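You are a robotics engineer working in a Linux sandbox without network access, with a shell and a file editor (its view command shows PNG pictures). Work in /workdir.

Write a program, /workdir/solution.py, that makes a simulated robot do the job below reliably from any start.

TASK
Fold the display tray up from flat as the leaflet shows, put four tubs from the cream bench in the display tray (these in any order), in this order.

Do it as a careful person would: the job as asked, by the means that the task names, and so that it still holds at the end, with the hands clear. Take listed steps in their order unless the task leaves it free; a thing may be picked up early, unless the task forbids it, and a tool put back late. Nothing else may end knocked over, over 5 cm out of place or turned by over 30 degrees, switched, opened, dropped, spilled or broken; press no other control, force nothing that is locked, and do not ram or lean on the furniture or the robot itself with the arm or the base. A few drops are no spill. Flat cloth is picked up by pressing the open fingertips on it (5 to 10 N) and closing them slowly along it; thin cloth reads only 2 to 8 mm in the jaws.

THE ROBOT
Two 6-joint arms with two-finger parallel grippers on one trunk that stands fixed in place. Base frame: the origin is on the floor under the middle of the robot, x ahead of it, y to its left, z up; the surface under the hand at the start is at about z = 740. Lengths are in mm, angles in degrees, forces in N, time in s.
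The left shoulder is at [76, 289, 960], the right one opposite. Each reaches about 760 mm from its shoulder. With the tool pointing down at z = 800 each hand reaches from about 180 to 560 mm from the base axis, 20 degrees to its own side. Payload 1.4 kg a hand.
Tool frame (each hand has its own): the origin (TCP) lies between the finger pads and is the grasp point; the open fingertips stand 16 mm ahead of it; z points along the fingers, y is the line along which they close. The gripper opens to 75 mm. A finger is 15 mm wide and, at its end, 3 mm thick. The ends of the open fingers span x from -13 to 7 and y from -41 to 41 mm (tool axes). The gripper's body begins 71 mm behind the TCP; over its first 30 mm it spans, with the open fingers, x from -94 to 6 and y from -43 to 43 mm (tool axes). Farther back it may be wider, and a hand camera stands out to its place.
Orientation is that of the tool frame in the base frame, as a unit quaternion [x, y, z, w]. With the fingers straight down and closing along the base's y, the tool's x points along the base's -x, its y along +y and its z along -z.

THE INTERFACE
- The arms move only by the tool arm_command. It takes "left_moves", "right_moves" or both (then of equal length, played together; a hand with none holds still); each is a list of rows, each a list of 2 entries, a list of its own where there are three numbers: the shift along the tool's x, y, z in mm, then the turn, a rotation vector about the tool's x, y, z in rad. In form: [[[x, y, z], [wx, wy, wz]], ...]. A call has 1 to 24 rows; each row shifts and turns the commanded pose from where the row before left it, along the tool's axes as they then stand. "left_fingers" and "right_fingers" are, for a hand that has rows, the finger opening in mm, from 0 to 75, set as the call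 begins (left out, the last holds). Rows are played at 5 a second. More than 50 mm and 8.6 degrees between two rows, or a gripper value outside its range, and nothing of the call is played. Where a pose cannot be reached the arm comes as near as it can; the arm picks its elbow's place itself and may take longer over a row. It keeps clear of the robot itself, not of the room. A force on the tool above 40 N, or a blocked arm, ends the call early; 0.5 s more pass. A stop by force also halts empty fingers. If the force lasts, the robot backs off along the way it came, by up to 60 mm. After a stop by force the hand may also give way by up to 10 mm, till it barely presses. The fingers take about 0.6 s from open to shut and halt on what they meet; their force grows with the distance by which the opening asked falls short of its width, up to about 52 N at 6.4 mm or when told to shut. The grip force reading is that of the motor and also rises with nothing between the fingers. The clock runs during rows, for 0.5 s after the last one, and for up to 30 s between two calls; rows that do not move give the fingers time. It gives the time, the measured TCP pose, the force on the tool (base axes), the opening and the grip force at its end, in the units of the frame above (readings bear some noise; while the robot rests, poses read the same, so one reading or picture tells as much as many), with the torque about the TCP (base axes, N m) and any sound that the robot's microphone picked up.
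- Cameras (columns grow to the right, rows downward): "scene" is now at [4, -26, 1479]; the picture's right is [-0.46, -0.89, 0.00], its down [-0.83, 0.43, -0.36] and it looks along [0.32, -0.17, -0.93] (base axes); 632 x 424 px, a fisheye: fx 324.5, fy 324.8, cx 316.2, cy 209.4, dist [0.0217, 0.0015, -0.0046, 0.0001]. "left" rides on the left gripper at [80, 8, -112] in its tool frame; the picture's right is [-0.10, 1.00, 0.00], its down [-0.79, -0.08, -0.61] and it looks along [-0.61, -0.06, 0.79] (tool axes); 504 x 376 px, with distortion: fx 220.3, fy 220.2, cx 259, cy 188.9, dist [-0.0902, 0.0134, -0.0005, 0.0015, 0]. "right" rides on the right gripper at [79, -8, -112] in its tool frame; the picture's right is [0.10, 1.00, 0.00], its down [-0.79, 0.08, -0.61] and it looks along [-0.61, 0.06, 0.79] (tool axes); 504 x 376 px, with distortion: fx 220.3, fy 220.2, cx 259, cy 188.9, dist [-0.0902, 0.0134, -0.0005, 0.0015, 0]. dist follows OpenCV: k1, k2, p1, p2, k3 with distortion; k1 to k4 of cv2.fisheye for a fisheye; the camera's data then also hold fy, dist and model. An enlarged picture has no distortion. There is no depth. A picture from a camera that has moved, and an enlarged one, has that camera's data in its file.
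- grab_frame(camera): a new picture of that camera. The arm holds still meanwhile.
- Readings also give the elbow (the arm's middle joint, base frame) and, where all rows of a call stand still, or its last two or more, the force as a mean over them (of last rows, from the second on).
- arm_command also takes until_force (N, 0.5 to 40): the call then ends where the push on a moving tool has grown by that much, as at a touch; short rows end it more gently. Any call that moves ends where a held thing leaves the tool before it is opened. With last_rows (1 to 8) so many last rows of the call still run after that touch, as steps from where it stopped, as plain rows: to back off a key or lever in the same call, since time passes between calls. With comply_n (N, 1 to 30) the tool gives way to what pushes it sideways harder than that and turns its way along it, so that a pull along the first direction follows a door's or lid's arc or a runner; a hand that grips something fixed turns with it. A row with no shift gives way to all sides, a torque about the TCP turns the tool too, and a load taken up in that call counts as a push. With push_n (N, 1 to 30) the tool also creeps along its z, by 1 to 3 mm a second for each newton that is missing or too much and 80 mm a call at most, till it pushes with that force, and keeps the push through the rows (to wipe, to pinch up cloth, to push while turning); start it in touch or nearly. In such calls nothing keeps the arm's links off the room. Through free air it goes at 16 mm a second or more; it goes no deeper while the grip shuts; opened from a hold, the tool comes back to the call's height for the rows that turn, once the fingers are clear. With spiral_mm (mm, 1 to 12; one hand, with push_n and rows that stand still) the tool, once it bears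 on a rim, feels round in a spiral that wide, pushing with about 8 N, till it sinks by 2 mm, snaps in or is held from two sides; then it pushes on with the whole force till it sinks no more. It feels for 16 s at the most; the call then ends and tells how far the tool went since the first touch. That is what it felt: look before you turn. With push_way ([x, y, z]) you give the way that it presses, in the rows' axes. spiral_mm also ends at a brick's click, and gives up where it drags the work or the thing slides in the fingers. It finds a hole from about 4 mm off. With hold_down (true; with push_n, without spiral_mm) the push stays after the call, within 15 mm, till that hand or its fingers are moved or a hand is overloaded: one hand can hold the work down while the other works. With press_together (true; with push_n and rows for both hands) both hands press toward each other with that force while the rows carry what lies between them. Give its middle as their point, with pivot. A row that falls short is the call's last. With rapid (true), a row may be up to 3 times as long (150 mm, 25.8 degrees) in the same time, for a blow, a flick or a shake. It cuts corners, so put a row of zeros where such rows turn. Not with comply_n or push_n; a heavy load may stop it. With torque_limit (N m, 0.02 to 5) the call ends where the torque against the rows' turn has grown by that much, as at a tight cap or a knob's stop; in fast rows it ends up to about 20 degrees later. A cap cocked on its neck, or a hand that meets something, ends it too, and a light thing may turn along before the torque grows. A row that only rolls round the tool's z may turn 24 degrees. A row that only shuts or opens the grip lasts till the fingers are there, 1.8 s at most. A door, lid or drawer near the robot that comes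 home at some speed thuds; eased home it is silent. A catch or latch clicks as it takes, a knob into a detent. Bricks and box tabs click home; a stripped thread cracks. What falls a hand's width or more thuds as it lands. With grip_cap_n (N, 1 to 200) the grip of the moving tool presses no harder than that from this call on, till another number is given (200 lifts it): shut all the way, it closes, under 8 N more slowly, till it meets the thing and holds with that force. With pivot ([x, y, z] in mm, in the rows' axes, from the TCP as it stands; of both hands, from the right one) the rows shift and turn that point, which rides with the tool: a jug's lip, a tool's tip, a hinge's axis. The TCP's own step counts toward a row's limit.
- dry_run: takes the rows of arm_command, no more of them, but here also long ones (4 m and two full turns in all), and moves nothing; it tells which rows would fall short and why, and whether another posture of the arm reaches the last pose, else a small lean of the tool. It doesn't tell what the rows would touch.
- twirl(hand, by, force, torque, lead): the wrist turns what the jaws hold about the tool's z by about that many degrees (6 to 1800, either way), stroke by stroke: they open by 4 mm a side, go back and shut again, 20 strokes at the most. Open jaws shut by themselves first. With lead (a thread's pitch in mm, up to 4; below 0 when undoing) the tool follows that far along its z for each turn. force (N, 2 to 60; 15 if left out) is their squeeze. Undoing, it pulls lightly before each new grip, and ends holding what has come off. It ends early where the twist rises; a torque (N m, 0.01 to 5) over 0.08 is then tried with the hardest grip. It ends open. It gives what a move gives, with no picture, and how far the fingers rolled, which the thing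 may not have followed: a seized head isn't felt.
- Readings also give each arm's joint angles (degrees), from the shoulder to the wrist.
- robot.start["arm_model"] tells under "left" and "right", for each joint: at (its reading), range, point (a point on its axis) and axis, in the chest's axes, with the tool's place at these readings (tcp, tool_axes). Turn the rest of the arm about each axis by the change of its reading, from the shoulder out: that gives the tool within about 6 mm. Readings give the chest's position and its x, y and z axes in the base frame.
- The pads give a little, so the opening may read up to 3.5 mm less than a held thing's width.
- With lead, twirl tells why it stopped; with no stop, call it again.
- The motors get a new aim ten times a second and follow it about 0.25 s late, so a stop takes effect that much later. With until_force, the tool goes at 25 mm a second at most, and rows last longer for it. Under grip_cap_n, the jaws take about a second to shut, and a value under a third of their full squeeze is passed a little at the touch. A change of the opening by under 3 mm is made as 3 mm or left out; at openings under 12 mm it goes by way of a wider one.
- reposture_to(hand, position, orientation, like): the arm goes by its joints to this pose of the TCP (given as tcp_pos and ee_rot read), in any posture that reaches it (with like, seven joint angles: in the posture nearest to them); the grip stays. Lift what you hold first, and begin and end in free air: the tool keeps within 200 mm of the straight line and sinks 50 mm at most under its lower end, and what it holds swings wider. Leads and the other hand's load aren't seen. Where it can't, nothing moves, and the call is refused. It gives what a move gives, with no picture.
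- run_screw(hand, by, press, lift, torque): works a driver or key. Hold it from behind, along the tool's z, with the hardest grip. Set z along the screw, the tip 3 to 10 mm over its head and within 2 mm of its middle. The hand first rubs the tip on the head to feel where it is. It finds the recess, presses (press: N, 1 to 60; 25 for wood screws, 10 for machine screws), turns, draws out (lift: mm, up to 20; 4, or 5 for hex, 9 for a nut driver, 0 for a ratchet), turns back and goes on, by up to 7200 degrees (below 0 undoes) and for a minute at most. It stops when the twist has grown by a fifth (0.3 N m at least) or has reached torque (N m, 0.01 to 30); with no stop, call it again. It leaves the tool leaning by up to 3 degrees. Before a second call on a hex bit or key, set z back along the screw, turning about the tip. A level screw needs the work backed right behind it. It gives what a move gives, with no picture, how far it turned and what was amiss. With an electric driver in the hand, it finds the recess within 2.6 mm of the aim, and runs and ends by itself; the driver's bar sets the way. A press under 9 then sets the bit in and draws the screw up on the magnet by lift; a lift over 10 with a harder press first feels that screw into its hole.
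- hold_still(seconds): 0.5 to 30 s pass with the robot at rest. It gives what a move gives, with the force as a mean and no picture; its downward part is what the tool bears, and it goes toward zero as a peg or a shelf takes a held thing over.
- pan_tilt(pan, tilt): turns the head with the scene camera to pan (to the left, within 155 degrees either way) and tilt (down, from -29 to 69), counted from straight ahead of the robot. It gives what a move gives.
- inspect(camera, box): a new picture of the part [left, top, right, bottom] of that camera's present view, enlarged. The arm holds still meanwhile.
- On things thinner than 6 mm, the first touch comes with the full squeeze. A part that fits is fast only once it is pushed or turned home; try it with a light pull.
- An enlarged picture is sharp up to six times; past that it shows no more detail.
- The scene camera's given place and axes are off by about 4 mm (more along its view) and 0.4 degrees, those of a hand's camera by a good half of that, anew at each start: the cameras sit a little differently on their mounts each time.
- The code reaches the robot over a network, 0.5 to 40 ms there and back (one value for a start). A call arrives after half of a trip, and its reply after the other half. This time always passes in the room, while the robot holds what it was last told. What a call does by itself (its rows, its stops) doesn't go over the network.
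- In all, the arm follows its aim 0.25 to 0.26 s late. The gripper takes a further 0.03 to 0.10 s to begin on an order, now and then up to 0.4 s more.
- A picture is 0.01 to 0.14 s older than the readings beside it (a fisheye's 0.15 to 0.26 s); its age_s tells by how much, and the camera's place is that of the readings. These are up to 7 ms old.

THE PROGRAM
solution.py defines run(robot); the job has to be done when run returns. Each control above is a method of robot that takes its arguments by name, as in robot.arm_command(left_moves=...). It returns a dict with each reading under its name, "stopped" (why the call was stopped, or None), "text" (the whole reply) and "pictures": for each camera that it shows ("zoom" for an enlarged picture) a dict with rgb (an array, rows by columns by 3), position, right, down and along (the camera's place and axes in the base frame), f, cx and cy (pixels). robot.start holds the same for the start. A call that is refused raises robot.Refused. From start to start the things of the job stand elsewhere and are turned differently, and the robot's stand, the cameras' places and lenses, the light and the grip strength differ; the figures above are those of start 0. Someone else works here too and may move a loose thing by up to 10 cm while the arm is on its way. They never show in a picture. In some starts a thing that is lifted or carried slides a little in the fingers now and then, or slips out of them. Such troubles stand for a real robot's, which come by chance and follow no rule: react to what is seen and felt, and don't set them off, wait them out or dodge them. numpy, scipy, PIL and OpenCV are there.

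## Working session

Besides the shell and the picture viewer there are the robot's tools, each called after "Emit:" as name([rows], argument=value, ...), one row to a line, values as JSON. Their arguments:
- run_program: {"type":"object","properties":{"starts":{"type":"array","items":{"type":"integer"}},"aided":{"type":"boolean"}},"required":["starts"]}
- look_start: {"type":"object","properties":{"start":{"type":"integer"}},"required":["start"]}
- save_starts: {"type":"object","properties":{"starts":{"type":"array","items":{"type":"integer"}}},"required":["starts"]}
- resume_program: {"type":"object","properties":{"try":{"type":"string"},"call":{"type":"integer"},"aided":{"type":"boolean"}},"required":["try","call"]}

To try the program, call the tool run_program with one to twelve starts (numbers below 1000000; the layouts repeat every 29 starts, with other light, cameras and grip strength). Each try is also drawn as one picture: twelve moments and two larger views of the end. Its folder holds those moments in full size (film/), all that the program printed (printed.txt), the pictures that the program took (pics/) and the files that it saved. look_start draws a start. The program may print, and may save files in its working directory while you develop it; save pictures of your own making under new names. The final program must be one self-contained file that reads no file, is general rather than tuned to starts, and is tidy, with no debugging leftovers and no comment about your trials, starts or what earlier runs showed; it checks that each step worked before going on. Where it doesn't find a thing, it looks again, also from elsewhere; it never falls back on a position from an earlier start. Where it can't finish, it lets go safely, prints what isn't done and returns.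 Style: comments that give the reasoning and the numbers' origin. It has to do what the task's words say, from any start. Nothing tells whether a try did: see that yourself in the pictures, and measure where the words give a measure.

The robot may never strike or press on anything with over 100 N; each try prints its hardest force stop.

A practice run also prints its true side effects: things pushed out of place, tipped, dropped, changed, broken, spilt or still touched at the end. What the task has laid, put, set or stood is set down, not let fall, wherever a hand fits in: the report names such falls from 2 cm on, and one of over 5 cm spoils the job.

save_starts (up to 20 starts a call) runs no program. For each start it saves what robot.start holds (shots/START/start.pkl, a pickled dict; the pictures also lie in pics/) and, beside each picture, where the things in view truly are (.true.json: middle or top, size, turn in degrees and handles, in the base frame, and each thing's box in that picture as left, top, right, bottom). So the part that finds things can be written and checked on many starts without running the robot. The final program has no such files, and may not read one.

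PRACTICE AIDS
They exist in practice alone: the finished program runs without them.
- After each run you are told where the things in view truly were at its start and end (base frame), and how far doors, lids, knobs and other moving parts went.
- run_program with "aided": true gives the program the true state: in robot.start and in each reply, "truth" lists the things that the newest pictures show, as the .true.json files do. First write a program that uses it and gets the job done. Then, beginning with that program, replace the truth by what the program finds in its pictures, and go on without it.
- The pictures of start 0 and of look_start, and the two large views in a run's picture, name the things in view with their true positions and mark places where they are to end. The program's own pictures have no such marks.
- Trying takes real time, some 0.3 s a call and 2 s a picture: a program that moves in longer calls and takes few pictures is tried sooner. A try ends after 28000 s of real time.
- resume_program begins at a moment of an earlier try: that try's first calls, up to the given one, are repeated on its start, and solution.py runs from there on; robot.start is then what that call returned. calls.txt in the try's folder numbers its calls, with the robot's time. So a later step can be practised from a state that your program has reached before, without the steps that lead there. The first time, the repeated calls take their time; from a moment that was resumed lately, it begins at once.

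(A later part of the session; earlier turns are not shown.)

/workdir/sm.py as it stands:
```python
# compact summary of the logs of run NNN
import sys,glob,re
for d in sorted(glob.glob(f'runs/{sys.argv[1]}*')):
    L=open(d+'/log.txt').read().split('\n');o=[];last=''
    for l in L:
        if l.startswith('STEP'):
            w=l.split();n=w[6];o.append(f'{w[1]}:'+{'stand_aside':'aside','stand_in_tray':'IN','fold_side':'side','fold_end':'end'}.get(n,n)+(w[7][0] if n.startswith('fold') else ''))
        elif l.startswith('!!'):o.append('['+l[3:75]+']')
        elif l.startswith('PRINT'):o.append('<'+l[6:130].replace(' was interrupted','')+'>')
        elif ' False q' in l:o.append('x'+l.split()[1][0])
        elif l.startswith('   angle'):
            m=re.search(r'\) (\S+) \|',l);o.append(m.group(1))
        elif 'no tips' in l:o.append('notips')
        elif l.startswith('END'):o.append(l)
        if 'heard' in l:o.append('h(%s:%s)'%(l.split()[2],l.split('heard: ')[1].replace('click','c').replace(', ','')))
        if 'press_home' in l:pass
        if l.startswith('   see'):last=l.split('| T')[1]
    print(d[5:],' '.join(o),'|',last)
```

```bash
cd /workdir && python3 sm.py 103; grep '!!' runs/103_start400{38,47}/log.txt; python3 l2.py 103
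```

```text
103_start40036 7:calibrate 38:aside 50:aside 62:aside [put_down stopped in row 2 (left hand): the force on the tool changed by ] 77:aside 89:drag 101:drag 111:sider 84 87 80 162:sidel 82 86 77 213:swivel 224:endr h(tuck:cc) 267:endl h(tuck:cc) 312:IN 326:IN [put_down stopped in row 8 (right hand): the force on the tool changed by] 343:IN 357:IN 371:None <Done: the tray is folded and locked, and the four tubs stand in it.> END t 591 real 865 |  
103_start40038 7:calibrate 38:aside 50:aside 62:aside 74:drag 86:drag 98:drag 108:sider [lift_edge stopped in row 4 (left hand): the force on the tool passed its] <fold_side: stopped in row 4 (left hand): the force on the tool passed its limit at 40 N (the readings are fr> 128:sider 82 88 82 171:sidel 84 85 81 214:swivel 225:endr h(tuck:cc) 268:endl h(tuck:cc) 329:IN 346:IN [put_down stopped in row 6 (right hand): the force on the tool changed by] 363:IN [put_down stopped in row 8 (right hand): the force on the tool changed by] 380:IN 394:IN 408:None <Done: the tray is folded and locked, and the four tubs stand in it.> END t 628 real 959 |  
103_start40039 7:calibrate 38:aside 50:aside 62:aside 74:aside [put_down stopped in row 2 (right hand): the force on the tool changed by] 89:drag 100:drag 109:sider 86 85 82 153:sidel 85 86 82 196:swivel 207:endr h(tuck:cc) 274:endl h(tuck:cc) 326:IN 340:IN 354:IN 368:IN 382:None <Done: the tray is folded and locked, and the four tubs stand in it.> END t 610 real 922 |  
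103_start40040 7:calibrate 38:aside 50:drag 62:drag 74:sider 84 92 80 117:sidel 84 84 80 160:swivel 171:endr h(tuck:cc) 215:endl h(tuck:cc) 276:IN [put_down stopped in row 6 (right hand): the force on the tool changed by] 293:IN [put_down stopped in row 8 (right hand): the force on the tool changed by] 310:IN 324:IN 338:None <Done: the tray is folded and locked, and the four tubs stand in it.> END t 523 real 825 |  
103_start40041 7:calibrate 38:aside 53:aside 65:aside 77:drag 89:drag 101:drag 111:sider 84 88 82 154:sidel 85 84 82 198:swivel 209:endr h(tuck:cc) 252:endl <fold_end: the edge of the card does not come up> 288:endl h(tuck:cc) 332:IN [put_down stopped in row 6 (right hand): the force on the tool changed by] 349:IN 364:IN [put_down stopped in row 6 (right hand): the force on the tool changed by] 381:IN 395:None <Done: the tray is folded and locked, and the four tubs stand in it.> END t 613 real 947 |  
103_start40042 7:calibrate 38:aside 50:aside 62:aside 74:drag 86:drag 98:sider 83 85 82 141:sidel 84 85 80 185:swivel 196:endr h(tuck:cc) 248:endl h(tuck:cc) 293:IN 307:IN 321:IN 335:IN [put_down stopped in row 8 (left hand): the force on the tool changed by ] 352:None <Done: the tray is folded and locked, and the four tubs stand in it.> END t 555 real 859 |  
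103_start40043 7:calibrate 38:aside 50:aside [put_down stopped in row 2 (right hand): the force on the tool changed by] 65:aside 77:aside 89:drag 101:drag 112:sider 84 86 81 155:sidel 83 87 80 198:swivel 209:endr h(tuck:cc) 261:endl h(tuck:cc) 314:IN 328:IN [put_down stopped in row 8 (right hand): the force on the tool changed by] 345:IN 359:IN 373:None <Done: the tray is folded and locked, and the four tubs stand in it.> END t 576 real 861 |  
103_start40044 7:calibrate 38:aside 50:aside 65:aside 77:aside 89:drag 101:drag 113:drag 122:sider 84 88 80 165:sidel 84 88 80 208:swivel 219:endr h(tuck:cc) 263:endl h(tuck:cc) 316:IN [put_down stopped in row 6 (right hand): the force on the tool changed by] 333:IN [put_down stopped in row 8 (right hand): the force on the tool changed by] 350:IN 364:IN 378:None <Done: the tray is folded and locked, and the four tubs stand in it.> END t 582 real 874 |  
103_start40045 7:calibrate 38:aside 56:aside 68:aside 80:drag 92:drag 102:sider 84 86 80 146:sidel 82 88 79 189:swivel 200:endr h(tuck:cc) 244:endl h(tuck:cc) 289:IN 303:IN 317:IN 331:IN 345:None <Done: the tray is folded and locked, and the four tubs stand in it.> END t 548 real 812 |  
103_start40046 7:calibrate 38:aside 50:aside 62:aside 74:drag 86:drag 96:sider 84 85 81 139:sidel 83 88 80 182:swivel 193:endr h(tuck:cc) 244:endl h(tuck:cc) h(tuck:cc) 303:IN 317:IN 331:IN 345:IN 359:None <Done: the tray is folded and locked, and the four tubs stand in it.> END t 569 real 878 |  
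103_start40047 7:calibrate 38:aside 50:aside [put_down stopped in row 2 (left hand): the force on the tool changed by ] 65:aside 77:aside 89:drag 101:drag 112:sider 84 84 82 155:sidel 82 83 80 198:swivel 209:endr [tuck stopped in row 3 (left hand): the force on the tool passed its limi] <fold_end: stopped in row 3 (left hand): the force on the tool passed its limit at 40 N (the readings are fro> 245:endr h(tuck:cc) 278:endl h(tuck:cc) 323:IN 337:IN [put_down stopped in row 8 (right hand): the force on the tool changed by] 354:IN 371:IN 385:None <Done: the tray is folded and locked, and the four tubs stand in it.> END t 592 real 932 |  
103_start40061 7:calibrate 38:aside 50:aside 62:drag 74:drag 86:drag 95:sider 84 88 82 147:sidel 83 86 78 198:swivel 209:endr h(tuck:cc) 261:endl h(tuck:cc) 306:IN 320:IN 335:IN 349:IN 363:None <Done: the tray is folded and locked, and the four tubs stand in it.> END t 594 real 871 |  
runs/103_start40038/log.txt:!! lift_edge stopped in row 4 (left hand): the force on the tool passed its limit at 40 N (the readings are from after the stop); the commanded pose is now the measured one []
runs/103_start40038/log.txt:   SNAP 0 !!lift_edge 
runs/103_start40038/log.txt:!! put_down stopped in row 6 (right hand): the force on the tool changed by as much as was asked; the commanded pose now lies on the row's line, as far along as the tool got []
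runs/103_start40038/log.txt:   SNAP 1 !!put_down 
runs/103_start40038/log.txt:!! put_down stopped in row 8 (right hand): the force on the tool changed by as much as was asked; the commanded pose now lies on the row's line, as far along as the tool got []
runs/103_start40038/log.txt:   SNAP 2 !!put_down 
runs/103_start40047/log.txt:!! put_down stopped in row 2 (left hand): the force on the tool changed by as much as was asked; the commanded pose now lies on the row's line, as far along as the tool got []
runs/103_start40047/log.txt:   SNAP 0 !!put_down 
runs/103_start40047/log.txt:!! tuck stopped in row 3 (left hand): the force on the tool passed its limit at 40 N (the readings are from after the stop); the commanded pose is now the measured one []
runs/103_start40047/log.txt:   SNAP 1 !!tuck 
runs/103_start40047/log.txt:!! put_down stopped in row 8 (right hand): the force on the tool changed by as much as was asked; the commanded pose now lies on the row's line, as far along as the tool got []
runs/103_start40047/log.txt:   SNAP 2 !!put_down 
right True 12 angle [18.8  0.   0. ]
    1 [162.   -2.3   4.3   1.2  -1.5  11.2   0.1] [0.8 1.2 0.9 1.1 3.1 2.9 0.1]
    2 [154.3  -2.2   4.7   9.7  -0.7   9.5   4.2] [0.9 1.2 1.2 1.4 4.1 2.1 0.5]
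    3 [107.7  -1.6  86.    4.8  -4.    1.5   1.4] [1.8 1.2 2.4 0.8 2.  0.6 0.3]
left True 9 angle [17.6  0.1  0.2]
    1 [162.3  -1.8   4.3   1.3  -2.   12.6   0.1] [1.  1.3 0.5 0.5 1.1 2.6 0. ]
    2 [155.7  -2.2   4.8  11.2  -1.8  10.    4.5] [1.6 1.2 0.6 0.8 2.9 1.4 0.4]
    3 [107.7  -0.7  86.5   5.   -4.8   1.2   1.2] [4.4 1.5 1.2 1.2 1.6 0.9 0.5]
left False 4 angle [1.8 0.  0. ]
    1 [162.3  -1.8   4.1   0.8  -0.8  12.5   0.1] [1.2 0.4 0.8 0.4 2.9 1.5 0. ]
    2 [155.1  -2.2   4.8  10.    0.    9.5   4.3] [0.6 0.5 1.  1.6 4.1 1.1 0.4]
    3 [96.1  3.8 86.4  2.  -5.5  0.2  0.1] [1.9 1.6 1.6 0.7 0.5 0.8 0.1]
```

```bash
cd /workdir && wc -l fin/*.py && awk 'length>110' fin/*.py; cat mk.py
```

```text
   820 fin/a_base.py
   191 fin/b_motion.py
  1008 fin/c_job.py
  2019 total
# python3 mk.py [final] [trace=a,b] [stop=step] [from=RUN:CALL] [exp=NAME]
import sys,base64
o=dict(a.split('=') if '=' in a else (a,1) for a in sys.argv[1:])
s=''.join(open(f'fin/{f}.py').read() for f in('a_base','b_motion','c_job'))
if 'final' not in o:
    blob=None
    if 'from' in o:blob=[base64.b64encode(open('runs/%s/%s.state'%tuple(x.split(':')),'rb').read()) for x in o['from'].split(',')]
    s+='\nTRACE=%r\nSTOP=%r\nBLOB=%r\nSTEPS=%d\n'%(o.get('trace','').split(','),o.get('stop'),blob,int(o.get('steps',99)))+open('dev/hooks.py').read()
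    if 'exp' in o:s+=open(f'dev/{o["exp"]}.py').read()
compile(s,'s','exec');open('solution.py','w').write(s)
```

```bash
cd /workdir && python3 mk.py final && cp solution.py solution_final_103.py && grep -n "def \|^class " fin/c_job.py
```

```text
5:class Lookout:
13:    def __init__(self, robot, hands, belief):
18:    def picture(self, camera):
21:    def enlarged(self, camera, pic, point, half):
29:    def close_up(self, point, half):
32:    def from_hand(self, hand):
37:    def refit_tray(self, hand):
42:    def confirm_tray(self, hand):
47:    def tray_astray(self, pic):
56:    def tray_close_up(self):
59:    def tubs_from(self, hand, around):
63:    def angle_of(self, name, hand, lowest, highest):
73:    def park(self, place=VIEWS[0][1]):
76:    def survey(self, begun, firm):
101:    def locate_tray(self, begun, firm, least):
121:    def locate_tubs(self, complete):
127:    def views_into_tray(self):
138:    def look_into_tray(self):
154:    def in_tray(self, place):
157:    def other_than(self, tub):
160:    def free_on_bench(self, places, tubs):
167:    def calibrate(self):
195:class Porter:
204:    def __init__(self, hands, lookout, belief):
209:    def attempt(self, hand, place, R):
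215:    def failures_at(self, place):
219:    def nearness_to_stand(hand, p, R):
225:    def grasp_at(self, hand, place, lean, others):
247:    def walls(self):
252:    def route(self, tub, goal, R, R1, others, offset):
268:    def camera_clear(self, hand, route, others):
275:    def plan(self, hand, tub, goal, others):
294:    def carry(self, wishes):
317:    def hand_for(self, tub, start, goal):
324:    def stops(self):
335:    def foot(self, place):
338:    def transfer(self, hand, tub, goal):
355:    def approach(self, hand, tub, goal, others):
372:    def holds_tub(self, hand):
375:    def lower(self, hand, aim):
387:    def pick(self, hand, tub, R):
398:    def put_down(self, hand, p, R):
409:    def take_back(self, hand, p, R):
411:        def over(p, R):
423:class Folder:
426:    def __init__(self, hands, lookout, belief):
434:    def firm(self):
440:    def stands(self, *part):
443:    def drag(self, site, turn):
453:        def spot(hand, arm, share):
456:        def aim(hand, arm, share, height, force=None):
462:        def usable(arm):
480:        def tip(hand):
484:        def force(hand, share):
504:    def swivel(self, site, turn):
508:        def path(p, R, turn, count):
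513:        def grasp(side, lean, back, along):
516:        def drawn_back(aim, distance):
519:        def feasible(choice):
557:    def pinning(side, press=21, outward=0):
560:    def pin(self, hand, side):
573:    def unpin(self, hand, side):
577:    def lift_edge(self, hand, side, name, crease, length, gap, press, pull):
583:        def finger(place, force=None):
610:    def fold_side(self, hand):
637:    def check(self, name, hand, expected, least):
643:    def over_fold(self, hand, side):
647:        def at(angle, force):
670:    def fold_ear(self, hand, side, way):
676:        def leaning(angle, rise, force, back, lead):
677:            def by_angle(*values):
687:        def at(angle, rise=0, force=0):
702:    def stand_wall(self, hand, side):
709:    def fold_end(self, hand):
722:    def close_end(self, hand, side, end):
742:    def raise_end(self, hand, side):
746:        def at(angle, force):
761:    def bend_end(self, hand, side):
773:    def propping(side, angle, lean, opening, push=5):
778:    def raise_bent_end(self, hand, side):
790:    def roll_over(self, hand, side):
803:    def insist(self, hand, side, aims, hold=12, **options):
810:    def tuck(self, hand, side):
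837:    def press_home(self, hand, side):
842:        def over_fold(height, press=0):
857:class Job:
867:    def __init__(self, robot):
876:    def work(self):
893:    def count(self, name):
898:    def end_locked(self, end):
901:    def tray_complete(self):
904:    def side_folded(self, sy):
907:    def next_step(self):
932:    def calibrate(self):
936:    def choose_site(self):
946:    def room_at(self, places):
954:    def stand_aside(self, tub):
968:    def stand_in_tray(self):
977:    def back_off(self):
994:    def report(self):
1001:def run(robot):
```

```bash
cd /workdir && grep -n -B25 -A6 '!! lift_edge' runs/103_start40038/log.txt | cut -c1-260; echo ------; grep -n -B25 -A6 '!! tuck' runs/103_start40047/log.txt | cut -c1-260
```

```text
94- 100   140 drag        r [108.7  -3.   12.9] L [4 6] e [-1.4 -2.7  1.1] F [ 0 -1  1] w 0.0 42.2
95- 100   140 drag        l [111.   -5.4  11.5] L [6 5] e [ 1.  -5.2 -0.5] F [0 0 2] w 0.0 38.7
96- 101   141 drag        r [109.9  -1.1   3.1] L [4 6] e [-3.5  1.4  7.5] F [ 0  3 16] w 0.0 42.6
97- 101   141 drag        l [111.3  -3.6   3.4] L [5 5] e [-5.7  0.   7.4] F [ 2 -2 16] w 0.0 38.6
98- 102   143 drag        r [104.7  -8.5   2.8] L [5 9] e [-1.9 30.5  6.5] F [ 4  8 14] w 0.0 42.4
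99- 102   143 drag        l [114.3   3.5   3.8] L [6 3] e [ -1.1 -25.6   6.7] F [  1 -10  12] w 0.0 38.8
100- 103   144 drag        r [ 95.3 -29.2   2.5] L [ 4 10] e [ 0.7 34.8  4.7] F [ 3  7 12] w 0.0 42.3
101- 103   144 drag        l [116.7  18.7   4. ] L [4 2] e [  8.5 -30.2   6.5] F [  4 -10  12] w 0.0 38.4
102- 104   145 drag        r [105.    9.8  10.5] L [5 6] e [ 1.7  2.2 -2. ] F [-1  1 -2] w 0.0 42.3
103- 104   145 drag        l [111.1  -0.3  14.2] L [5 6] e [-2.7 -1.1  0.2] F [ 0  0 -2] w 0.0 39.0
104- 105   146 drag        r [107.9  -2.9  87.8] L [5 6] e [-0.8  3.9 -2.5] F [ 0  0 -2] w 0.0 42.0
105- 105   146 drag        l [106.7  20.1  89.9] L [5 7] e [-2.9  2.2 -0. ] F [ 0  0 -2] w 0.0 39.2
106-   see scene True q 0.88 m 10 [449.7   1.2] 0.0  | T 
107-   found [ 433.2 -359.9] [ 613.1 -251.2] [378.6 356.9] [462.6 425.8] filled 0 | T  
108-STEP 108 t 150 real 217 fold_side right site [440.   0.]
109- 109   154 pin         l [ 8.5 -0.5 96.3] L [25  0] e [-1.5 -0.5  1.3] F [ 3 -6  1] w 0.0 39.0
110-   see left True q 0.83 m 3 [449.7  -0.1] 0.1  | T 
111- 112   156 pin         l [ 9.6 -2.3 12.8] L [25 -1] e [-0.4 -2.1  0.7] F [ 1 -1  1] w 0.0 38.2
112- 113   158 pin         l [11.9 -5.9 -1. ] L [25 -1] e [-24.4   0.4  25.6] F [ 1 -1 26] w 0.0 38.2
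113- 114   162 pin         r [149.8   0.7 107.9] L [5 0] e [-0.1  0.7 -2.2] F [ 2 -6  0] w 59.9 0.0
114-   see right True q 0.70 m 1 [448.9   1.7] 0.1  | T 
115- 117   164 lift_edge   r [103.2  -4.8  14.1] L [ 5 -1] e [-1.5 -4.4 -0.3] F [0 0 2] w 59.9 0.0
116- 118   165 lift_edge   r [101.2  -2.    3.8] L [5 0] e [-1.5 -2.4  4.4] F [ 2 -5 11] w 59.7 0.1
117- 119   168 lift_edge   r [92.9 -3.1  5. ] L [ 6 -1] e [33.2 -5.7 -0.2] F [12 -2  9] w 60.8 4.4
118- 119   168 lift_edge   l [ 6.7 -3.2  2.1] L [26  0] e [-13.    1.6  22. ] F [ 6 -2 21] w 0.0 38.6
119:!! lift_edge stopped in row 4 (left hand): the force on the tool passed its limit at 40 N (the readings are from after the stop); the commanded pose is now the measured one []
120- 120   169 lift_edge   r [88.9 -4.8  9.9] L [ 5 -1] e [0. 0. 0.] F [-1  0  2] w 59.9 0.0
121-   SNAP 0 !!lift_edge 
122-PRINT fold_side was interrupted: stopped in row 4 (left hand): the force on the tool passed its limit at 40 N (the readings are from after the stop); the commanded pose is now the measured one
123- 122   171 back_off    r [ 90.5  -2.6 116.5] L [5 0] e [-0.2  1.8 -2.7] F [ 0  0 -1] w 59.9 0.1
124- 123   173 back_off    l [ 13.9  -2.2 116.9] L [26 -1] e [-0.7  0.1 -3.8] F [ 0  1 -2] w 0.0 0.0
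125-reposture right [-0.1  0.3 -0.4] None
------
202-   see right True q 0.68 m 3 [433.2 -12. ] -88.6 [86 85 84 87 80 81  0  0  0  0  0  0] | T 
203- 218   332 lift_edge   r [162.5  -3.   15.1] L [ 5 -1] e [-1.5 -2.8  0.5] F [0 0 2] w 59.8 0.1
204- 219   333 lift_edge   r [161.4  -0.9   3.7] L [5 0] e [-0.6 -0.3  3.4] F [1 3 9] w 59.8 0.0
205- 220   335 lift_edge   r [153.8  -0.4   3.9] L [ 5 -1] e [24.8 -1.   0.1] F [12 -4  8] w 60.9 4.7
206- 220   335 lift_edge   l [ 8.4 -2.6  1.1] L [26 -1] e [-19.5   1.8  22.7] F [ 5  1 25] w 0.0 42.8
207- 221   336 lift_edge   r [108.   -0.1  83.5] L [5 0] e [14.1 -0.8 -3.2] F [3 0 1] w 60.2 1.6
208- 222   338 lift_edge   r [135.3  -1.6  88.9] L [ 5 -1] e [-0.2 -1.4  0. ] F [-2  6 -1] w 59.8 0.0
209- 222   338 lift_edge   l [11.2 -3.1 -0.3] L [25 -1] e [-24.6   2.1  24.2] F [ 1 -1 26] w 0.0 42.9
210- 223   339 lift_edge   r [190.4   2.8 132. ] L [15  0] e [1.3 2.7 1.3] F [-1  0 -3] w 59.8 0.0
211-   see right True q 0.68 m 5 [432.3 -11.8] -88.5 [86 85 84 87 80 81 20  0  0  0  0  0] | T 
212- 226   341 raise_end   r [189.8   2.5 133.7] L [15  0] e [0.6 2.  3.2] F [0 2 0] w 0.0 43.0
213- 227   342 raise_end   r [206.8  -2.8  20. ] L [25  0] e [-1.1 -2.7  0. ] F [ 1 -1  2] w 0.0 42.8
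214- 228   344 raise_end   r [185.7   0.1   5.9] L [25  0] e [-2.   0.   0.2] F [1 1 1] w 0.0 42.9
215- 229   348 raise_end   r [92.5 -1.6 79.2] L [50  0] e [ 3.6 -0.8 -2.9] F [ 1 -1  2] w 0.0 42.4
216- 230   350 bend_end    r [74.9 -2.9 55.4] L [51  0] e [-5.  -1.7  9.7] F [ 3 -3  7] w 40.5 1.8
217- 231   351 bend_end    r [77.1 -0.8 52.6] L [27 -1] e [-10.1  -0.6   9. ] F [ 0 -2  4] w 40.5 1.3
218- 231   351 bend_end    l [ 9.4 -1.4  1.2] L [26  0] e [-26.2   3.7  25.5] F [ 1  2 20] w 0.0 42.9
219- 232   353 bend_end    r [78.  -1.2 43.1] L [6 0] e [-5.9 -0.7  4.2] F [ 1 -4  3] w 40.1 0.6
220- 232   353 bend_end    l [ 9.4 -1.3  1.3] L [26  0] e [-26.2   3.7  25.6] F [ 1  2 21] w 0.0 43.7
221- 233   353 roll_over   r [67.4 -0.4 43.2] L [2 0] e [ 5.6 -1.   2.6] F [ 3 -5  3] w 40.1 0.7
222- 233   353 roll_over   l [ 9.5 -1.2  1.3] L [26  0] e [-26.2   3.8  25.6] F [ 0  1 22] w 0.0 42.9
223- 234   355 roll_over   r [79.4 -0.2 24.3] L [0 0] e [-9.1  0.8  2.4] F [-1 -3  5] w 34.3 1.9
224- 234   355 roll_over   l [8.2 0.1 3.7] L [26  0] e [-16.2   2.8  16.4] F [ 2 -5 10] w 0.0 42.6
225- 235   356 roll_over   r [82.4  0.  16.8] L [0 0] e [-12.    1.3   3. ] F [-4 -1  8] w 24.1 2.3
226- 235   356 roll_over   l [8.2 0.4 3.7] L [25  0] e [-16.2   3.1  16.4] F [ 2 -3  9] w 0.0 43.3
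227:!! tuck stopped in row 3 (left hand): the force on the tool passed its limit at 40 N (the readings are from after the stop); the commanded pose is now the measured one []
228- 236   357 tuck        r [85.5 -0.5 18.5] L [0 0] e [0. 0. 0.] F [ 0 -1  1] w 8.5 35.8
229- 236   357 tuck        l [5.2 2.1 7.1] L [26  0] e [0. 0. 0.] F [0 1 1] w 0.0 0.1
230-   SNAP 1 !!tuck 
231-PRINT fold_end was interrupted: stopped in row 3 (left hand): the force on the tool passed its limit at 40 N (the readings are from after the stop); the commanded pose is now the measured one
232- 238   359 back_off    r [86.4 -0.2 18.5] L [0 0] e [0.8 0.3 0. ] F [ 0 -1  1] w 59.5 0.0
233- 239   361 back_off    r [ 87.9   2.  117.9] L [-1  0] e [ 1.4  2.1 -1.1] F [ 0  1 -2] w 59.5 0.0
```

```bash
cd /workdir && sed -n 555,856p fin/c_job.py
```

```text
    @staticmethod
    def pinning(side, press=21, outward=0):
        return side.aim((-10, 0, CARD + 1), -25, force=(outward, 0, -press))

    def pin(self, hand, side):
        hands, holder = self.hands, OTHER[hand]
        hands.swing({holder: side.aim((-10, 0, 95), -25)}, fingers={holder: 0})
        self.lookout.confirm_tray(holder)
        hands.move({holder: side.aim((-10, 0, 12), -25)})
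        hands.move({holder: [self.pinning(side, 2), self.pinning(side)]}, step=6)
        height = side.place_of(hands.pose(holder))[2]
        if height > 12 or hands.reply[holder + "_ft_force"][2] < 14:
            raise Interrupted("the holding hand does not press on the base")
        self.belief.feel_height(holder, height, CARD - 3.3)  # the slanting fingers bend by 3.3 mm
        hands.swing({hand: side.aim((150, 0, 110), 5)}, fingers={hand: 60})
        self.lookout.confirm_tray(hand)

    def unpin(self, hand, side):
        self.hands.move({OTHER[hand]: side.aim((-10, 0, 8), -25)}, step=8)
        self.hands.move({OTHER[hand]: side.aim((-50, 0, 100), -25)})

    def lift_edge(self, hand, side, name, crease, length, gap, press, pull):
        """Nothing gets under flat card: a fingertip presses on its edge and lifts it by friction.

        The panel springs back to a third or so of that, which leaves a gap for the next stroke."""
        hands, edge = self.hands, crease + length

        def finger(place, force=None):
            return side.aim(place, 5, force=force, offset=30)

        for attempt in range(4):
            if length * np.sin(np.radians(self.belief.hinge(*name))) > gap:
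                return
            if attempt == 3:
                raise Interrupted("the edge of the card does not come up")
            press = max(press, 6 + 2 * attempt)  # more grips better, but curls a flap that has creases
            hands.move({hand: [finger((edge + 5, 0, 70)), finger((edge + 5, 0, 12))]}, fingers={hand: 60})
            hands.move({hand: finger((edge + 3, 0, 1), (0, 0, -5))}, step=5)
            level = side.place_of(hands.pose(hand), 30)[2]
            hands.move({hand: finger((edge - 1.5, 0, level), (-max(press, 10), 0, -7)),
                        OTHER[hand]: self.pinning(side, outward=press / 2)}, step=5)
            # The finger bends unseen by 0.6 mm per N, so the arc is laid from where it reads.
            touch = np.clip(side.place_of(hands.pose(hand), 30)[0], edge - 11, edge + 2)
            pivot = np.array([touch - length, 0, level])
            # Briskly, since the tip creeps across the 3 mm edge as long as it is loaded.
            arc = [finger(pivot + length * toward(a), lift * toward(a + 90) - press * toward(a))
                   for a, lift in zip(range(0, 57, 14), [-4] + [pull] * 4)]
            hands.move({hand: arc}, step=36)
            hands.move({hand: finger(pivot + (length + 18) * toward(46)),
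                        OTHER[hand]: self.pinning(side)}, step=12)
            hands.move({hand: side.aim((edge, 0, length + 30), 15)})
            self.belief.set_hinge(name, 15, spread=12)
            self.lookout.refit_tray(hand)

    def fold_side(self, hand):
        side = Side.facing(self.belief, hand)
        wall = ("wall", side.outward[1])
        ears = {way: ("ear", side.outward[1], way * side.along[0]) for way in (1, -1)}
        if not self.stands(*wall):
            self.folded -= {wall, *ears.values()}
        self.begun.add(wall)
        self.pin(hand, side)
        for _ in range(3):
            if wall not in self.folded:
                # The scooping fingertips pass the edge 7 mm up, and are 6 mm thick together.
                self.lift_edge(hand, side, wall, WALL_CREASE, WALL, gap=14, press=13, pull=6)
                self.over_fold(hand, side)
                for ear in ears.values():
                    self.belief.set_hinge(ear, -37, spread=8)
                self.check(wall, hand, expected=84, least=76)
        if wall not in self.folded:
            raise Interrupted("the long wall does not stay up")
        # The ears fold lightly, and a jolt on top of the full pressure would pass the 40 N limit.
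        self.hands.move({OTHER[hand]: self.pinning(side, 14)}, step=6)
        for way, ear in 3 * list(ears.items()):
            if ear not in self.folded:
                self.fold_ear(hand, side, way)
                self.stand_wall(hand, side)
                self.check(ear, hand, expected=85, least=72)
        self.unpin(hand, side)

    def check(self, name, hand, expected, least):
        self.belief.set_hinge(name, expected)
        angle = self.lookout.angle_of(name, hand, 30, 112)
        if angle is not None and angle > least:
            self.folded.add(name)

    def over_fold(self, hand, side):
        """A crease rests at 0.6 times (its peak less 15 degrees): 161 leave the wall upright."""
        hands, pivot, peak = self.hands, np.array([WALL_CREASE, 0, CARD / 2]), 161

        def at(angle, force):
            # The slanting fingers first scoop up the edge; from 80 degrees their tips push the face.
            scoop = WALL * toward(angle) - 15 * toward(60) + 6 * toward(-30)
            push = 37 * toward(angle) + 4 * toward(angle - 90)
            share = np.clip((angle - 55) / 25, 0, 1)
            return side.aim(pivot + scoop + (push - scoop) * share, 30, force=force * toward(angle + 90))

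        hands.shut(hand)
        hands.move({hand: [side.aim((145, 0, 75), 30), side.aim((138, 0, 10), 30)]})
        # The crease takes 5.5 N here. From 144 degrees the ears meet the end flaps and have to
        # bend back, which takes up to 22 N.
        hands.move({hand: [at(25, 0), *(at(a, 5.5) for a in range(30, 141, 10)), at(148, 12), at(157, 22)]},
                   step=8)
        angle = 157
        for _ in range(4):
            u, _, z = side.place_of(hands.pose(hand)) - pivot
            missing = peak - np.degrees(np.arctan2(z, u)) % 360
            if missing < 1.2:
                break
            angle += min(0.7 * missing, 4)
            hands.move({hand: at(angle, 22 + 1.1 * (angle - 157))}, step=4)
        hands.move({hand: [*(at(a, 0) for a in range(150, 79, -10)), side.aim((125, 0, 90), 30)]}, step=12)

    def fold_ear(self, hand, side, way):
        """Sweeps the far (1) or near (-1) ear from bent back to 150 degrees; it rests near 85.

        Fingers that overhang the ear meet its top edge, 33 mm above their tips and so ahead of
        them, and press it down. So they overhang as little as they can, and rise as they sweep,
        which draws the ear up by friction, clear of the creases in the end flap."""
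        def leaning(angle, rise, force, back, lead):
            def by_angle(*values):
                return np.interp(angle, (0, 90, 150), values)

            c, _, s = toward(angle)
            radius, lead = by_angle(52, 52, 47), lead * np.interp(angle, (-80, -10), (0, 1))
            place = (by_angle(90, 85, 78) - radius * s, way * (EAR_CREASE + radius * c + lead),
                     np.interp(angle, (0, 60, 120), (10, 21, 16)) + rise)
            push = force * np.array([-c, -way * s, 0])
            return side.aim(place, by_angle(20, 12, 8), back - side.stretch, push)

        def at(angle, rise=0, force=0):
            if way < 0:  # leaning back by 20 degrees stands the fingers' slanting side upright
                back, lead = (np.interp(angle, (20, 70), values) for values in ((0, 20), (28, 13)))
                return leaning(angle, rise, force, back, lead)
            # Leaning back gives reach; past 44 degrees the hand's camera would meet the bench.
            for back in range(3, 45):
                aim = leaning(angle, rise, force, back, 3 + 33 * np.tan(np.radians(back)))
                if self.hands.nimble(hand, aim):
                    break
            return aim

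        self.hands.move({hand: [at(-80, 80), at(-80)]}, fingers={hand: 0})
        self.hands.move({hand: [at(angle, force=1.5) for angle in range(-70, 151, 10)]}, step=12)
        self.hands.move({hand: [at(130), at(120, 35), at(120, 80)]}, step=15)

    def stand_wall(self, hand, side):
        """Folding an ear drags its wall outward; a push to just past upright undoes that."""
        self.hands.move({hand: [side.aim((125, 0, 95), 25), side.aim((115, 0, 30), 25)]})
        self.hands.move({hand: side.aim((86, 0, 30), 25, force=(-4, 0, 0))}, step=8)
        self.hands.move({hand: [side.aim((112, 0, 32), 25), side.aim((135, 0, 100), 25)]}, step=20)
        self.belief.set_hinge(("wall", side.outward[1]), 84, spread=2)

    def fold_end(self, hand):
        side = Side.facing(self.belief, hand)
        end, heard = side.outward[0], self.hands.clicks
        self.begun.add(("outer", end))
        self.seated.discard(end)
        try:
            if not self.stands("outer", end):
                self.close_end(hand, side, end)
            self.press_home(hand, side)
            self.seated.add(end)
        finally:
            self.clicks[end] += self.hands.clicks - heard

    def close_end(self, hand, side, end):
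        """Goes on from however far the end has been seen to be folded."""
        self.pin(hand, side)
        if self.belief.hinge("outer", end) > 80:
            self.hands.move({hand: [side.aim((84.5, 0, height), 0) for height in (100, 17)]},
                            step=15, fingers={hand: 36})
        else:
            if self.belief.hinge("top", end) < 25:
                self.lift_edge(hand, side, ("outer", end), END_CREASE, FLAP, gap=9, press=6, pull=2.5)
                self.raise_end(hand, side)
                self.bend_end(hand, side)
            else:
                self.raise_bent_end(hand, side)
            self.roll_over(hand, side)
        self.tuck(hand, side)
        self.tucks[end] += 1
        for part in ("outer", "top", "inner"):
            self.belief.set_hinge((part, end), 90, spread=1)
        self.unpin(hand, side)

    def raise_end(self, hand, side):
        """Scoops up the whole end flap, as a long wall, till it stands against the ears."""
        pivot = np.array([END_CREASE, 0, CARD / 2])

        def at(angle, force):
            scoop = FLAP * toward(angle) - 12 * toward(65) + 6 * toward(-25)
            push = 78 * toward(angle) + 4 * toward(angle - 90)
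            share = np.clip((angle - 55) / 25, 0, 1)
            return side.aim(pivot + scoop + (push - scoop) * share, np.interp(angle, (50, 90), (25, 50)),
                            force=force * toward(angle + 90))

        self.hands.shut(hand)
        self.hands.move({hand: [side.aim((212, 0, 100), 25), side.aim((208, 0, 20), 25)]})
        self.hands.move({hand: [side.aim((202, 0, 6.5), 25), at(10, 0)]}, step=8)
        self.hands.move({hand: [at(angle, 2.5) for angle in np.linspace(15, 90, 12)]}, step=12)

    # An end is rolled with the fingers 40 mm apart and leaning outward by 50 degrees. The upper
    # one then lies on the inner wall, and the lower one keeps the outer wall from swinging out.

    def bend_end(self, hand, side):
        """The fingers part while the upper one keeps its spot on the flap and bends it inward."""
        fold = np.array([86, 0, WALL + CARD])
        arc = [side.aim(fold + 28 * toward(a) + 4 * toward(a - 90), 50, force=8 * toward(a + 90), offset=-20)
               for a in range(95, 146, 10)]
        self.hands.move({hand: arc}, step=38, fingers={hand: 40})
        # That has pushed the ears in by 20 degrees, and the flap would trap them there. So it is
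        # drawn outward on its way down, which lets them spring back under the top strip.
        for angle, lean in ((74, 25), (78, 5)):
            self.insist(hand, side, self.propping(side, angle, lean, 40, push=-2), hold=21)

    @staticmethod
    def propping(side, angle, lean, opening, push=5):
        """The lower finger against the outer wall, when that stands at this angle."""
        place = [END_CREASE, 0, CARD / 2] + 38 * toward(angle) + 2 * toward(angle - 90)
        return side.aim(place, lean, force=push * toward(angle + 90), offset=opening / 2)

    def raise_bent_end(self, hand, side):
        """An end that has sprung back half rolled would only crumple under a push from above.

        So the wide open fingers straddle it, and the lower one stands the outer wall up."""
        outer = self.belief.hinge("outer", side.outward[0])
        beside = [END_CREASE, 0, CARD / 2] + WALL * toward(outer) + 10 * toward(-50)
        self.hands.move({hand: [side.aim(beside + up * toward(40), 50, offset=37.5) for up in (70, -8)]},
                        step=20, fingers={hand: 75})
        self.hands.move({hand: [self.propping(side, a, 50, 75) for a in np.linspace(outer, 89, 6)]}, step=6)
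        for opening in (63, 51, 40):
            self.insist(hand, side, self.propping(side, 88, 50, opening), hold=21, fingers={hand: opening})

    def roll_over(self, hand, side):
        """The hand rights itself about the lower fingertip, then sweeps the inner wall down.

        The fingers grip the card so well that a pinch at a wide angle would lock and pull
        the top strip open. So they close only as fast as the inner wall comes round."""
        self.insist(hand, side, self.propping(side, 86, 0, 40, push=3.5), hold=21)
        # The holder eases off, lest the two hands work against each other through the tray.
        for opening, place, force in ((34, (61, 0, 25), (3, 0, -3)), (26, (68, 0, 17), (4, 0, -3))):
            self.insist(hand, side, side.aim(place, 0, force=force, offset=-opening / 2),
                        step=6, fingers={hand: opening})
            if side.place_of(self.hands.pose(hand))[2] > place[2] + 10:
                raise Interrupted("the inner wall has jammed on the ears")

    def insist(self, hand, side, aims, hold=12, **options):
        """Card that brushes both fingers counts as held, and its leaving them stops both hands."""
        for _ in range(3):
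            with suppress(Slipped):
                return self.hands.move({hand: aims, OTHER[hand]: self.pinning(side, hold)}, **options)
        raise Interrupted("the end wall keeps slipping from the fingers")

    def tuck(self, hand, side):
        """Pinches the two walls together, then strokes down till the tabs click into their slots."""
        hands, heard = self.hands, self.hands.clicks
        for squeeze in (19, 24, 19, 28):
            # Outer wall, ear and inner wall make 9.5 mm, and the grip grows by 8 N for each mm
            # that the opening falls short of that. 40 N drag the tabs over the base to their slots.
            self.insist(hand, side, [side.aim((84.5, 0, 17), 0)] * 5, fingers={hand: 4.3})
            if not 6 < hands.opening(hand) < 12:
                raise Interrupted("the end wall did not close over the ears")
            # The gripper locks itself, so it has to let go before it can hold more lightly.
            u, _, z = side.place_of(hands.pose(hand))
            with suppress(Slipped):
                hands.grip(hand, 13, rows=3)
            hands.grip(hand, 0, force=squeeze, rows=3)
            # Under a push of about the grip, the outer finger slides down its wall, and the
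            # inner one takes its wall along.
            for down in (squeeze - 6, squeeze):
                if hands.opening(hand) < 9.9 and hands.clicks < heard + 2:
                    hands.move({hand: [side.aim((u, 0, z - 3), 0, force=(0, 0, -down))] * 2}, step=5)
            hands.move({hand: side.aim(side.place_of(hands.pose(hand)), 0)}, step=5)
            with suppress(Slipped):
                hands.grip(hand, 26)
            if hands.clicks >= heard + 2:
                break
            self.insist(hand, side, side.aim((84.5, 0, 17), 0), step=8)
        self.insist(hand, side, side.aim((84, 0, 100), 0), step=15)

    def press_home(self, hand, side):
        """The tabs click a millimetre short of home, where the fold still slopes outward.

        Turned across it, the flat fingertips (15 mm) span the fold (10 mm). It gives from 12 N
        on and is level at 18 N, when the outer wall takes the rest."""
        def over_fold(height, press=0):
            return side.aim((83, 0, height), 0, force=(0, 0, -press), twist=90)

        hands = self.hands
        hands.shut(hand)
        hands.swing({hand: over_fold(110)})
        hands.move({hand: over_fold(59)}, step=12)
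        hands.move({hand: [over_fold(WALL + 4, press) for press in (2, 6, 10, 14, 18, 18)]}, step=4)
        if side.place_of(hands.pose(hand))[2] < WALL - 5:  # with nothing under them they sink by 10 mm
            raise Interrupted("the fingertips missed the fold")
        hands.move({hand: [over_fold(62), over_fold(110)]}, step=15)


# ---------------------------------------------------------------- the job
```

```bash
cd /workdir && ls runs/103_start40038 runs/103_start40047 | head -60; grep -h "lift_edge   l" runs/09[45]_*/log.txt | awk '{print $0}' | head -0; cat fin/b_motion.py
```

```text
runs/103_start40038:
108.state
128.state
171.state
214.state
225.state
268.state
329.state
346.state
363.state
38.state
380.state
394.state
408.state
50.state
62.state
7.state
74.state
86.state
98.state
calls.txt
film
film.png
log.txt
mont0.png
pics
printed.txt
solution.py

runs/103_start40047:
101.state
112.state
155.state
198.state
209.state
245.state
278.state
323.state
337.state
354.state
371.state
38.state
385.state
50.state
65.state
7.state
77.state
89.state
calls.txt
film
film.png
log.txt
mont0.png
pics
printed.txt
solution.py


# ---------------------------------------------------------------- moving the hands

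# A true pose of the TCP, and the force that the tool is to exert at one of its points.
Aim = namedtuple("Aim", "p R force at", defaults=(None, (0, 0, TIP)))


class Hands:
    """Moves the hands through true poses, leading the soft joints by their load and friction."""

    STIFFNESS = np.array([250, 300, 220, 22, 15, 10.0])      # N m per rad of each joint's give
    FRICTION = np.radians([0.08, 0.28, 0.2, 0.6, 0.6, 0.7])  # how far each trails its aim
    ROW_MM, ROW_DEGREES = 38, 5.5  # the limits of a row, less room for that lead

    def __init__(self, robot, arms, belief):
        self.robot, self.arms, self.belief = robot, arms, belief
        self.reply = robot.start
        self.clicks = 0
        self.meant, self.sent, self.lead = {}, {}, {}
        self.adrift = set(HANDS)  # whose commanded pose is known only to within the joints' give
        for hand in HANDS:
            self.count_from(hand, self.reading(hand))

    def count_from(self, hand, pose):
        """Rows are relative, so the commanded pose has to be tracked here."""
        self.meant[hand] = self.sent[hand] = pose
        self.lead[hand] = np.zeros(6)

    def reading(self, hand):
        return (np.array(self.reply[hand + "_tcp_pos"], float),
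                Rotation.from_quat(self.reply[hand + "_ee_rot"]).as_matrix())

    def pose(self, hand):
        return self.belief.true_pose(hand, *self.reading(hand))

    def opening(self, hand):
        return self.reply[hand + "_gripper_width"]

    def command_for(self, hand, aim):
        """The joints are springs: to push, the command lies beyond the pose by their give."""
        arm = self.arms[hand]
        p, R = self.belief.reading_for(hand, aim.p, aim.R)
        q = arm.solve(p, R)
        if aim.force is None or q is None:
            return p, R
        torque = arm.jacobian(q).T @ np.r_[aim.force, np.cross(R @ aim.at, aim.force)] / 1000
        return arm.pose(q + torque / self.STIFFNESS)

    def reaches(self, hand, aims, spare=2):
        return all(self.arms[hand].slack(*self.command_for(hand, aim)) > spare for aim in aims)

    def nimble(self, hand, aim):
        """With its elbow bent by less than 44 degrees, the arm trails its aim by up to 20 mm."""
        q = self.arms[hand].solve(*self.command_for(hand, aim))
        return q is not None and q[2] > np.radians(44)

    def drawn_in(self, hand, aim):
        """The aim itself, or else the nearest one toward the turret that the arm reaches."""
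        inward = np.r_[unit(self.arms[hand].turret - aim.p[:2]), 0]
        aims = (Aim(aim.p + inward * mm, aim.R) for mm in range(0, 100, 5))
        return next((nearer for nearer in aims if self.reaches(hand, [nearer], 0)), aim)

    def row(self, hand, pose):
        arm = self.arms[hand]
        before, after = arm.solve(*self.meant[hand]), arm.solve(*pose)
        self.meant[hand] = pose
        if before is not None and after is not None:
            self.lead[hand] = np.clip(self.lead[hand] + 2 * (after - before),
                                      -self.FRICTION, self.FRICTION)
            pose = arm.pose(after + self.lead[hand])
        (p, R), self.sent[hand] = self.sent[hand], pose
        return [(R.T @ (pose[0] - p)).tolist(), rotvec(R.T @ pose[1]).tolist()]

    def play(self, paths, fingers=None, **options):
        """Plays one commanded pose a row; a hand whose path has ended waits for the other."""
        options.update({hand + "_fingers": opening for hand, opening in (fingers or {}).items()})
        length = max(map(len, paths.values()))
        for first in range(0, length, 24):
            before = dict(self.meant), dict(self.sent), dict(self.lead)
            rows = {hand + "_moves": [self.row(hand, path[min(i, len(path) - 1)])
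                                      for i in range(first, min(first + 24, length))]
                    for hand, path in paths.items()}
            try:
                self.reply = self.robot.arm_command(**rows, **options)
            except self.robot.Refused as refusal:
                self.meant, self.sent, self.lead = before
                raise Interrupted(f"refused: {refusal}") from None
            self.clicks += self.reply["text"].count("click")
            if self.reply["stopped"] or "out of reach" in self.reply["text"]:
                # A stop sets the commanded pose of either hand, moving or not, to where it is.
                for hand in HANDS:
                    self.count_from(hand, self.reading(hand))
                self.adrift = set(HANDS)
                reason = self.reply["stopped"] or "a pose is out of reach"
                if "left the tool" in reason:
                    raise Slipped(reason)
                raise (Touched if "force" in reason else Interrupted)(reason)

    def move(self, aims, step=30, **options):
        """Straight lines through each hand's aims, at most step mm a row."""
        paths = {}
        for hand, stops in aims.items():
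            paths[hand] = path = []
            p, R = self.meant[hand]
            for aim in [stops] if isinstance(stops, Aim) else stops:
                p1, R1 = self.command_for(hand, aim)
                if self.arms[hand].solve(p1, R1) is None:  # the arm would tilt the hand far off
                    raise Interrupted(f"the {hand} hand cannot get to {aim.p.round()}")
                count = 1 + int(max(norm(p1 - p) / step, degrees_between(R, R1) / self.ROW_DEGREES))
                path += [(p + (p1 - p) * u, R @ rot(rotvec(R.T @ R1) * u))
                         for u in np.arange(1, count + 1) / count]
                p, R = p1, R1
        self.play(paths, **options)

    def swing(self, aims, **options):
        """Through free air in joint space, where no limit can lie between two reachable poses."""
        paths = {}
        for hand, aim in aims.items():
            arm = self.arms[hand]
            if not self.reaches(hand, [aim], 0):
                raise Interrupted(f"the {hand} hand cannot get to {aim.p.round()}")
            if hand in self.adrift:
                self.settle(hand)
            q0, q1 = arm.solve(*self.meant[hand]), arm.solve(*self.command_for(hand, aim))
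            if q0 is None:
                q0 = np.radians(self.reply[hand + "_joint angles"])[Arm.JOINTS]
            tenths = [arm.pose(q) for q in np.linspace(q0, q1, 11)]
            pace = max(max(norm(a[0] - b[0]) / self.ROW_MM, degrees_between(a[1], b[1]) / self.ROW_DEGREES)
                       for a, b in zip(tenths, tenths[1:]))
            paths[hand] = [arm.pose(q) for q in np.linspace(q0, q1, int(10 * pace) + 2)[1:]]
        self.play(paths, **options)

    def grip(self, hand, opening, force=200, rows=1):
        self.play({hand: [self.meant[hand]] * rows}, {hand: opening}, grip_cap_n=force)

    def shut(self, hand):
        """Makes one blunt tip of the two fingers."""
        self.grip(hand, 0)
        if self.opening(hand) > 1:
            raise Interrupted("something is caught between the fingers")

    def settle(self, hand):
        """Sends the hand, in free air, to where it is: the commanded pose is then known exactly."""
        p, R = self.reading(hand)
        with suppress(self.robot.Refused):
            self.reply = self.robot.reposture_to(
                hand=hand, position=p.tolist(), orientation=Rotation.from_matrix(R).as_quat().tolist(),
                like=list(self.reply[hand + "_joint angles"]))
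            self.count_from(hand, (p, R))
            self.adrift.remove(hand)


class Side:
    """One side of the tray: U points outward through it, V along it, and Z up from the bench."""

    def __init__(self, belief, outward, sign, stretch=0):
        self.belief, self.outward, self.sign, self.stretch = belief, np.array(outward), sign, stretch
        self.along = np.cross(self.outward, [0, 0, 1]) * sign

    @classmethod
    def facing(cls, belief, hand):
        """The side that faces this hand, with V pointing away from the robot."""
        outward = max([(1, 0, 0), (-1, 0, 0), (0, 1, 0), (0, -1, 0)],
                      key=lambda axis: (rot_z(belief.yaw) @ axis)[1] * SIDE[hand])
        # Upright, a hand serves a tray up to 500 mm from its turret. Each degree of lean
        # toward the robot adds 3 mm to that, as the wrist is 180 mm from the fingertips.
        distance = max(norm(belief.centre - arm.turret) for arm in belief.arms.values())
        return cls(belief, outward, SIDE[hand], max(distance - 500, 0) / 3)

    @property
    def axes(self):
        return rot_z(self.belief.yaw) @ np.c_[self.outward, self.along, UP]

    def point(self, *place):
        return on_bench(self.belief.centre) + self.axes @ place

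    def aim(self, place, lean, back=0, force=None, offset=0, twist=0):
        """Fingertips at this place, closing along U, with the hand's camera on the -V side.

        The hand leans outward by lean and toward -V by back. The offset moves the working
        point outward from between the fingertips, onto one finger. The twist swings the
        camera outward round the fingers."""
        A = self.axes @ rot_y(lean) @ rot_x(back + self.stretch) @ rot_z(twist)
        y, z = A[:, 0] * self.sign, -A[:, 2]
        R, at = np.c_[np.cross(y, z), y, z], np.array([0, offset * self.sign, TIP])
        return Aim(self.point(*place) - R @ at, R, None if force is None else self.axes @ force, at)

    def place_of(self, pose, offset=0):
        p, R = pose
        return self.axes.T @ (p + R @ [0, offset * self.sign, TIP] - self.point(0, 0, 0))
```

```bash
cd /workdir && cat runs/103_start40038/printed.txt | tail -8; cat runs/103_start40047/printed.txt | tail -8; sed -n 116,122p runs/103_start40038/calls.txt | cut -c1-300; for r in 091 092 093 094 095 103; do echo $r $(ls -d runs/${r}_* | wc -l) $(grep -h '^!!' runs/${r}_*/log.txt | grep -v put_down | awk '{print $2}' | sort | uniq -c | tr '\n' ' '); done
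```

```text
fold_side was interrupted: stopped in row 4 (left hand): the force on the tool passed its limit at 40 N (the readings are from after the stop); the commanded pose is now the measured one
Done: the tray is folded and locked, and the four tubs stand in it.
fold_end was interrupted: stopped in row 3 (left hand): the force on the tool passed its limit at 40 N (the readings are from after the stop); the commanded pose is now the measured one
Done: the tray is folded and locked, and the four tubs stand in it.
116 162.2 s grab_frame
117 163.8 s arm_command
118 165.2 s arm_command
119 167.5 s arm_command
120 168.7 s arm_command
121 168.7 s inspect
122 170.9 s arm_command
091 12 15 pick
092 1
093 1
094 12 1 drag
095 12
103 12 1 lift_edge 1 tuck
```

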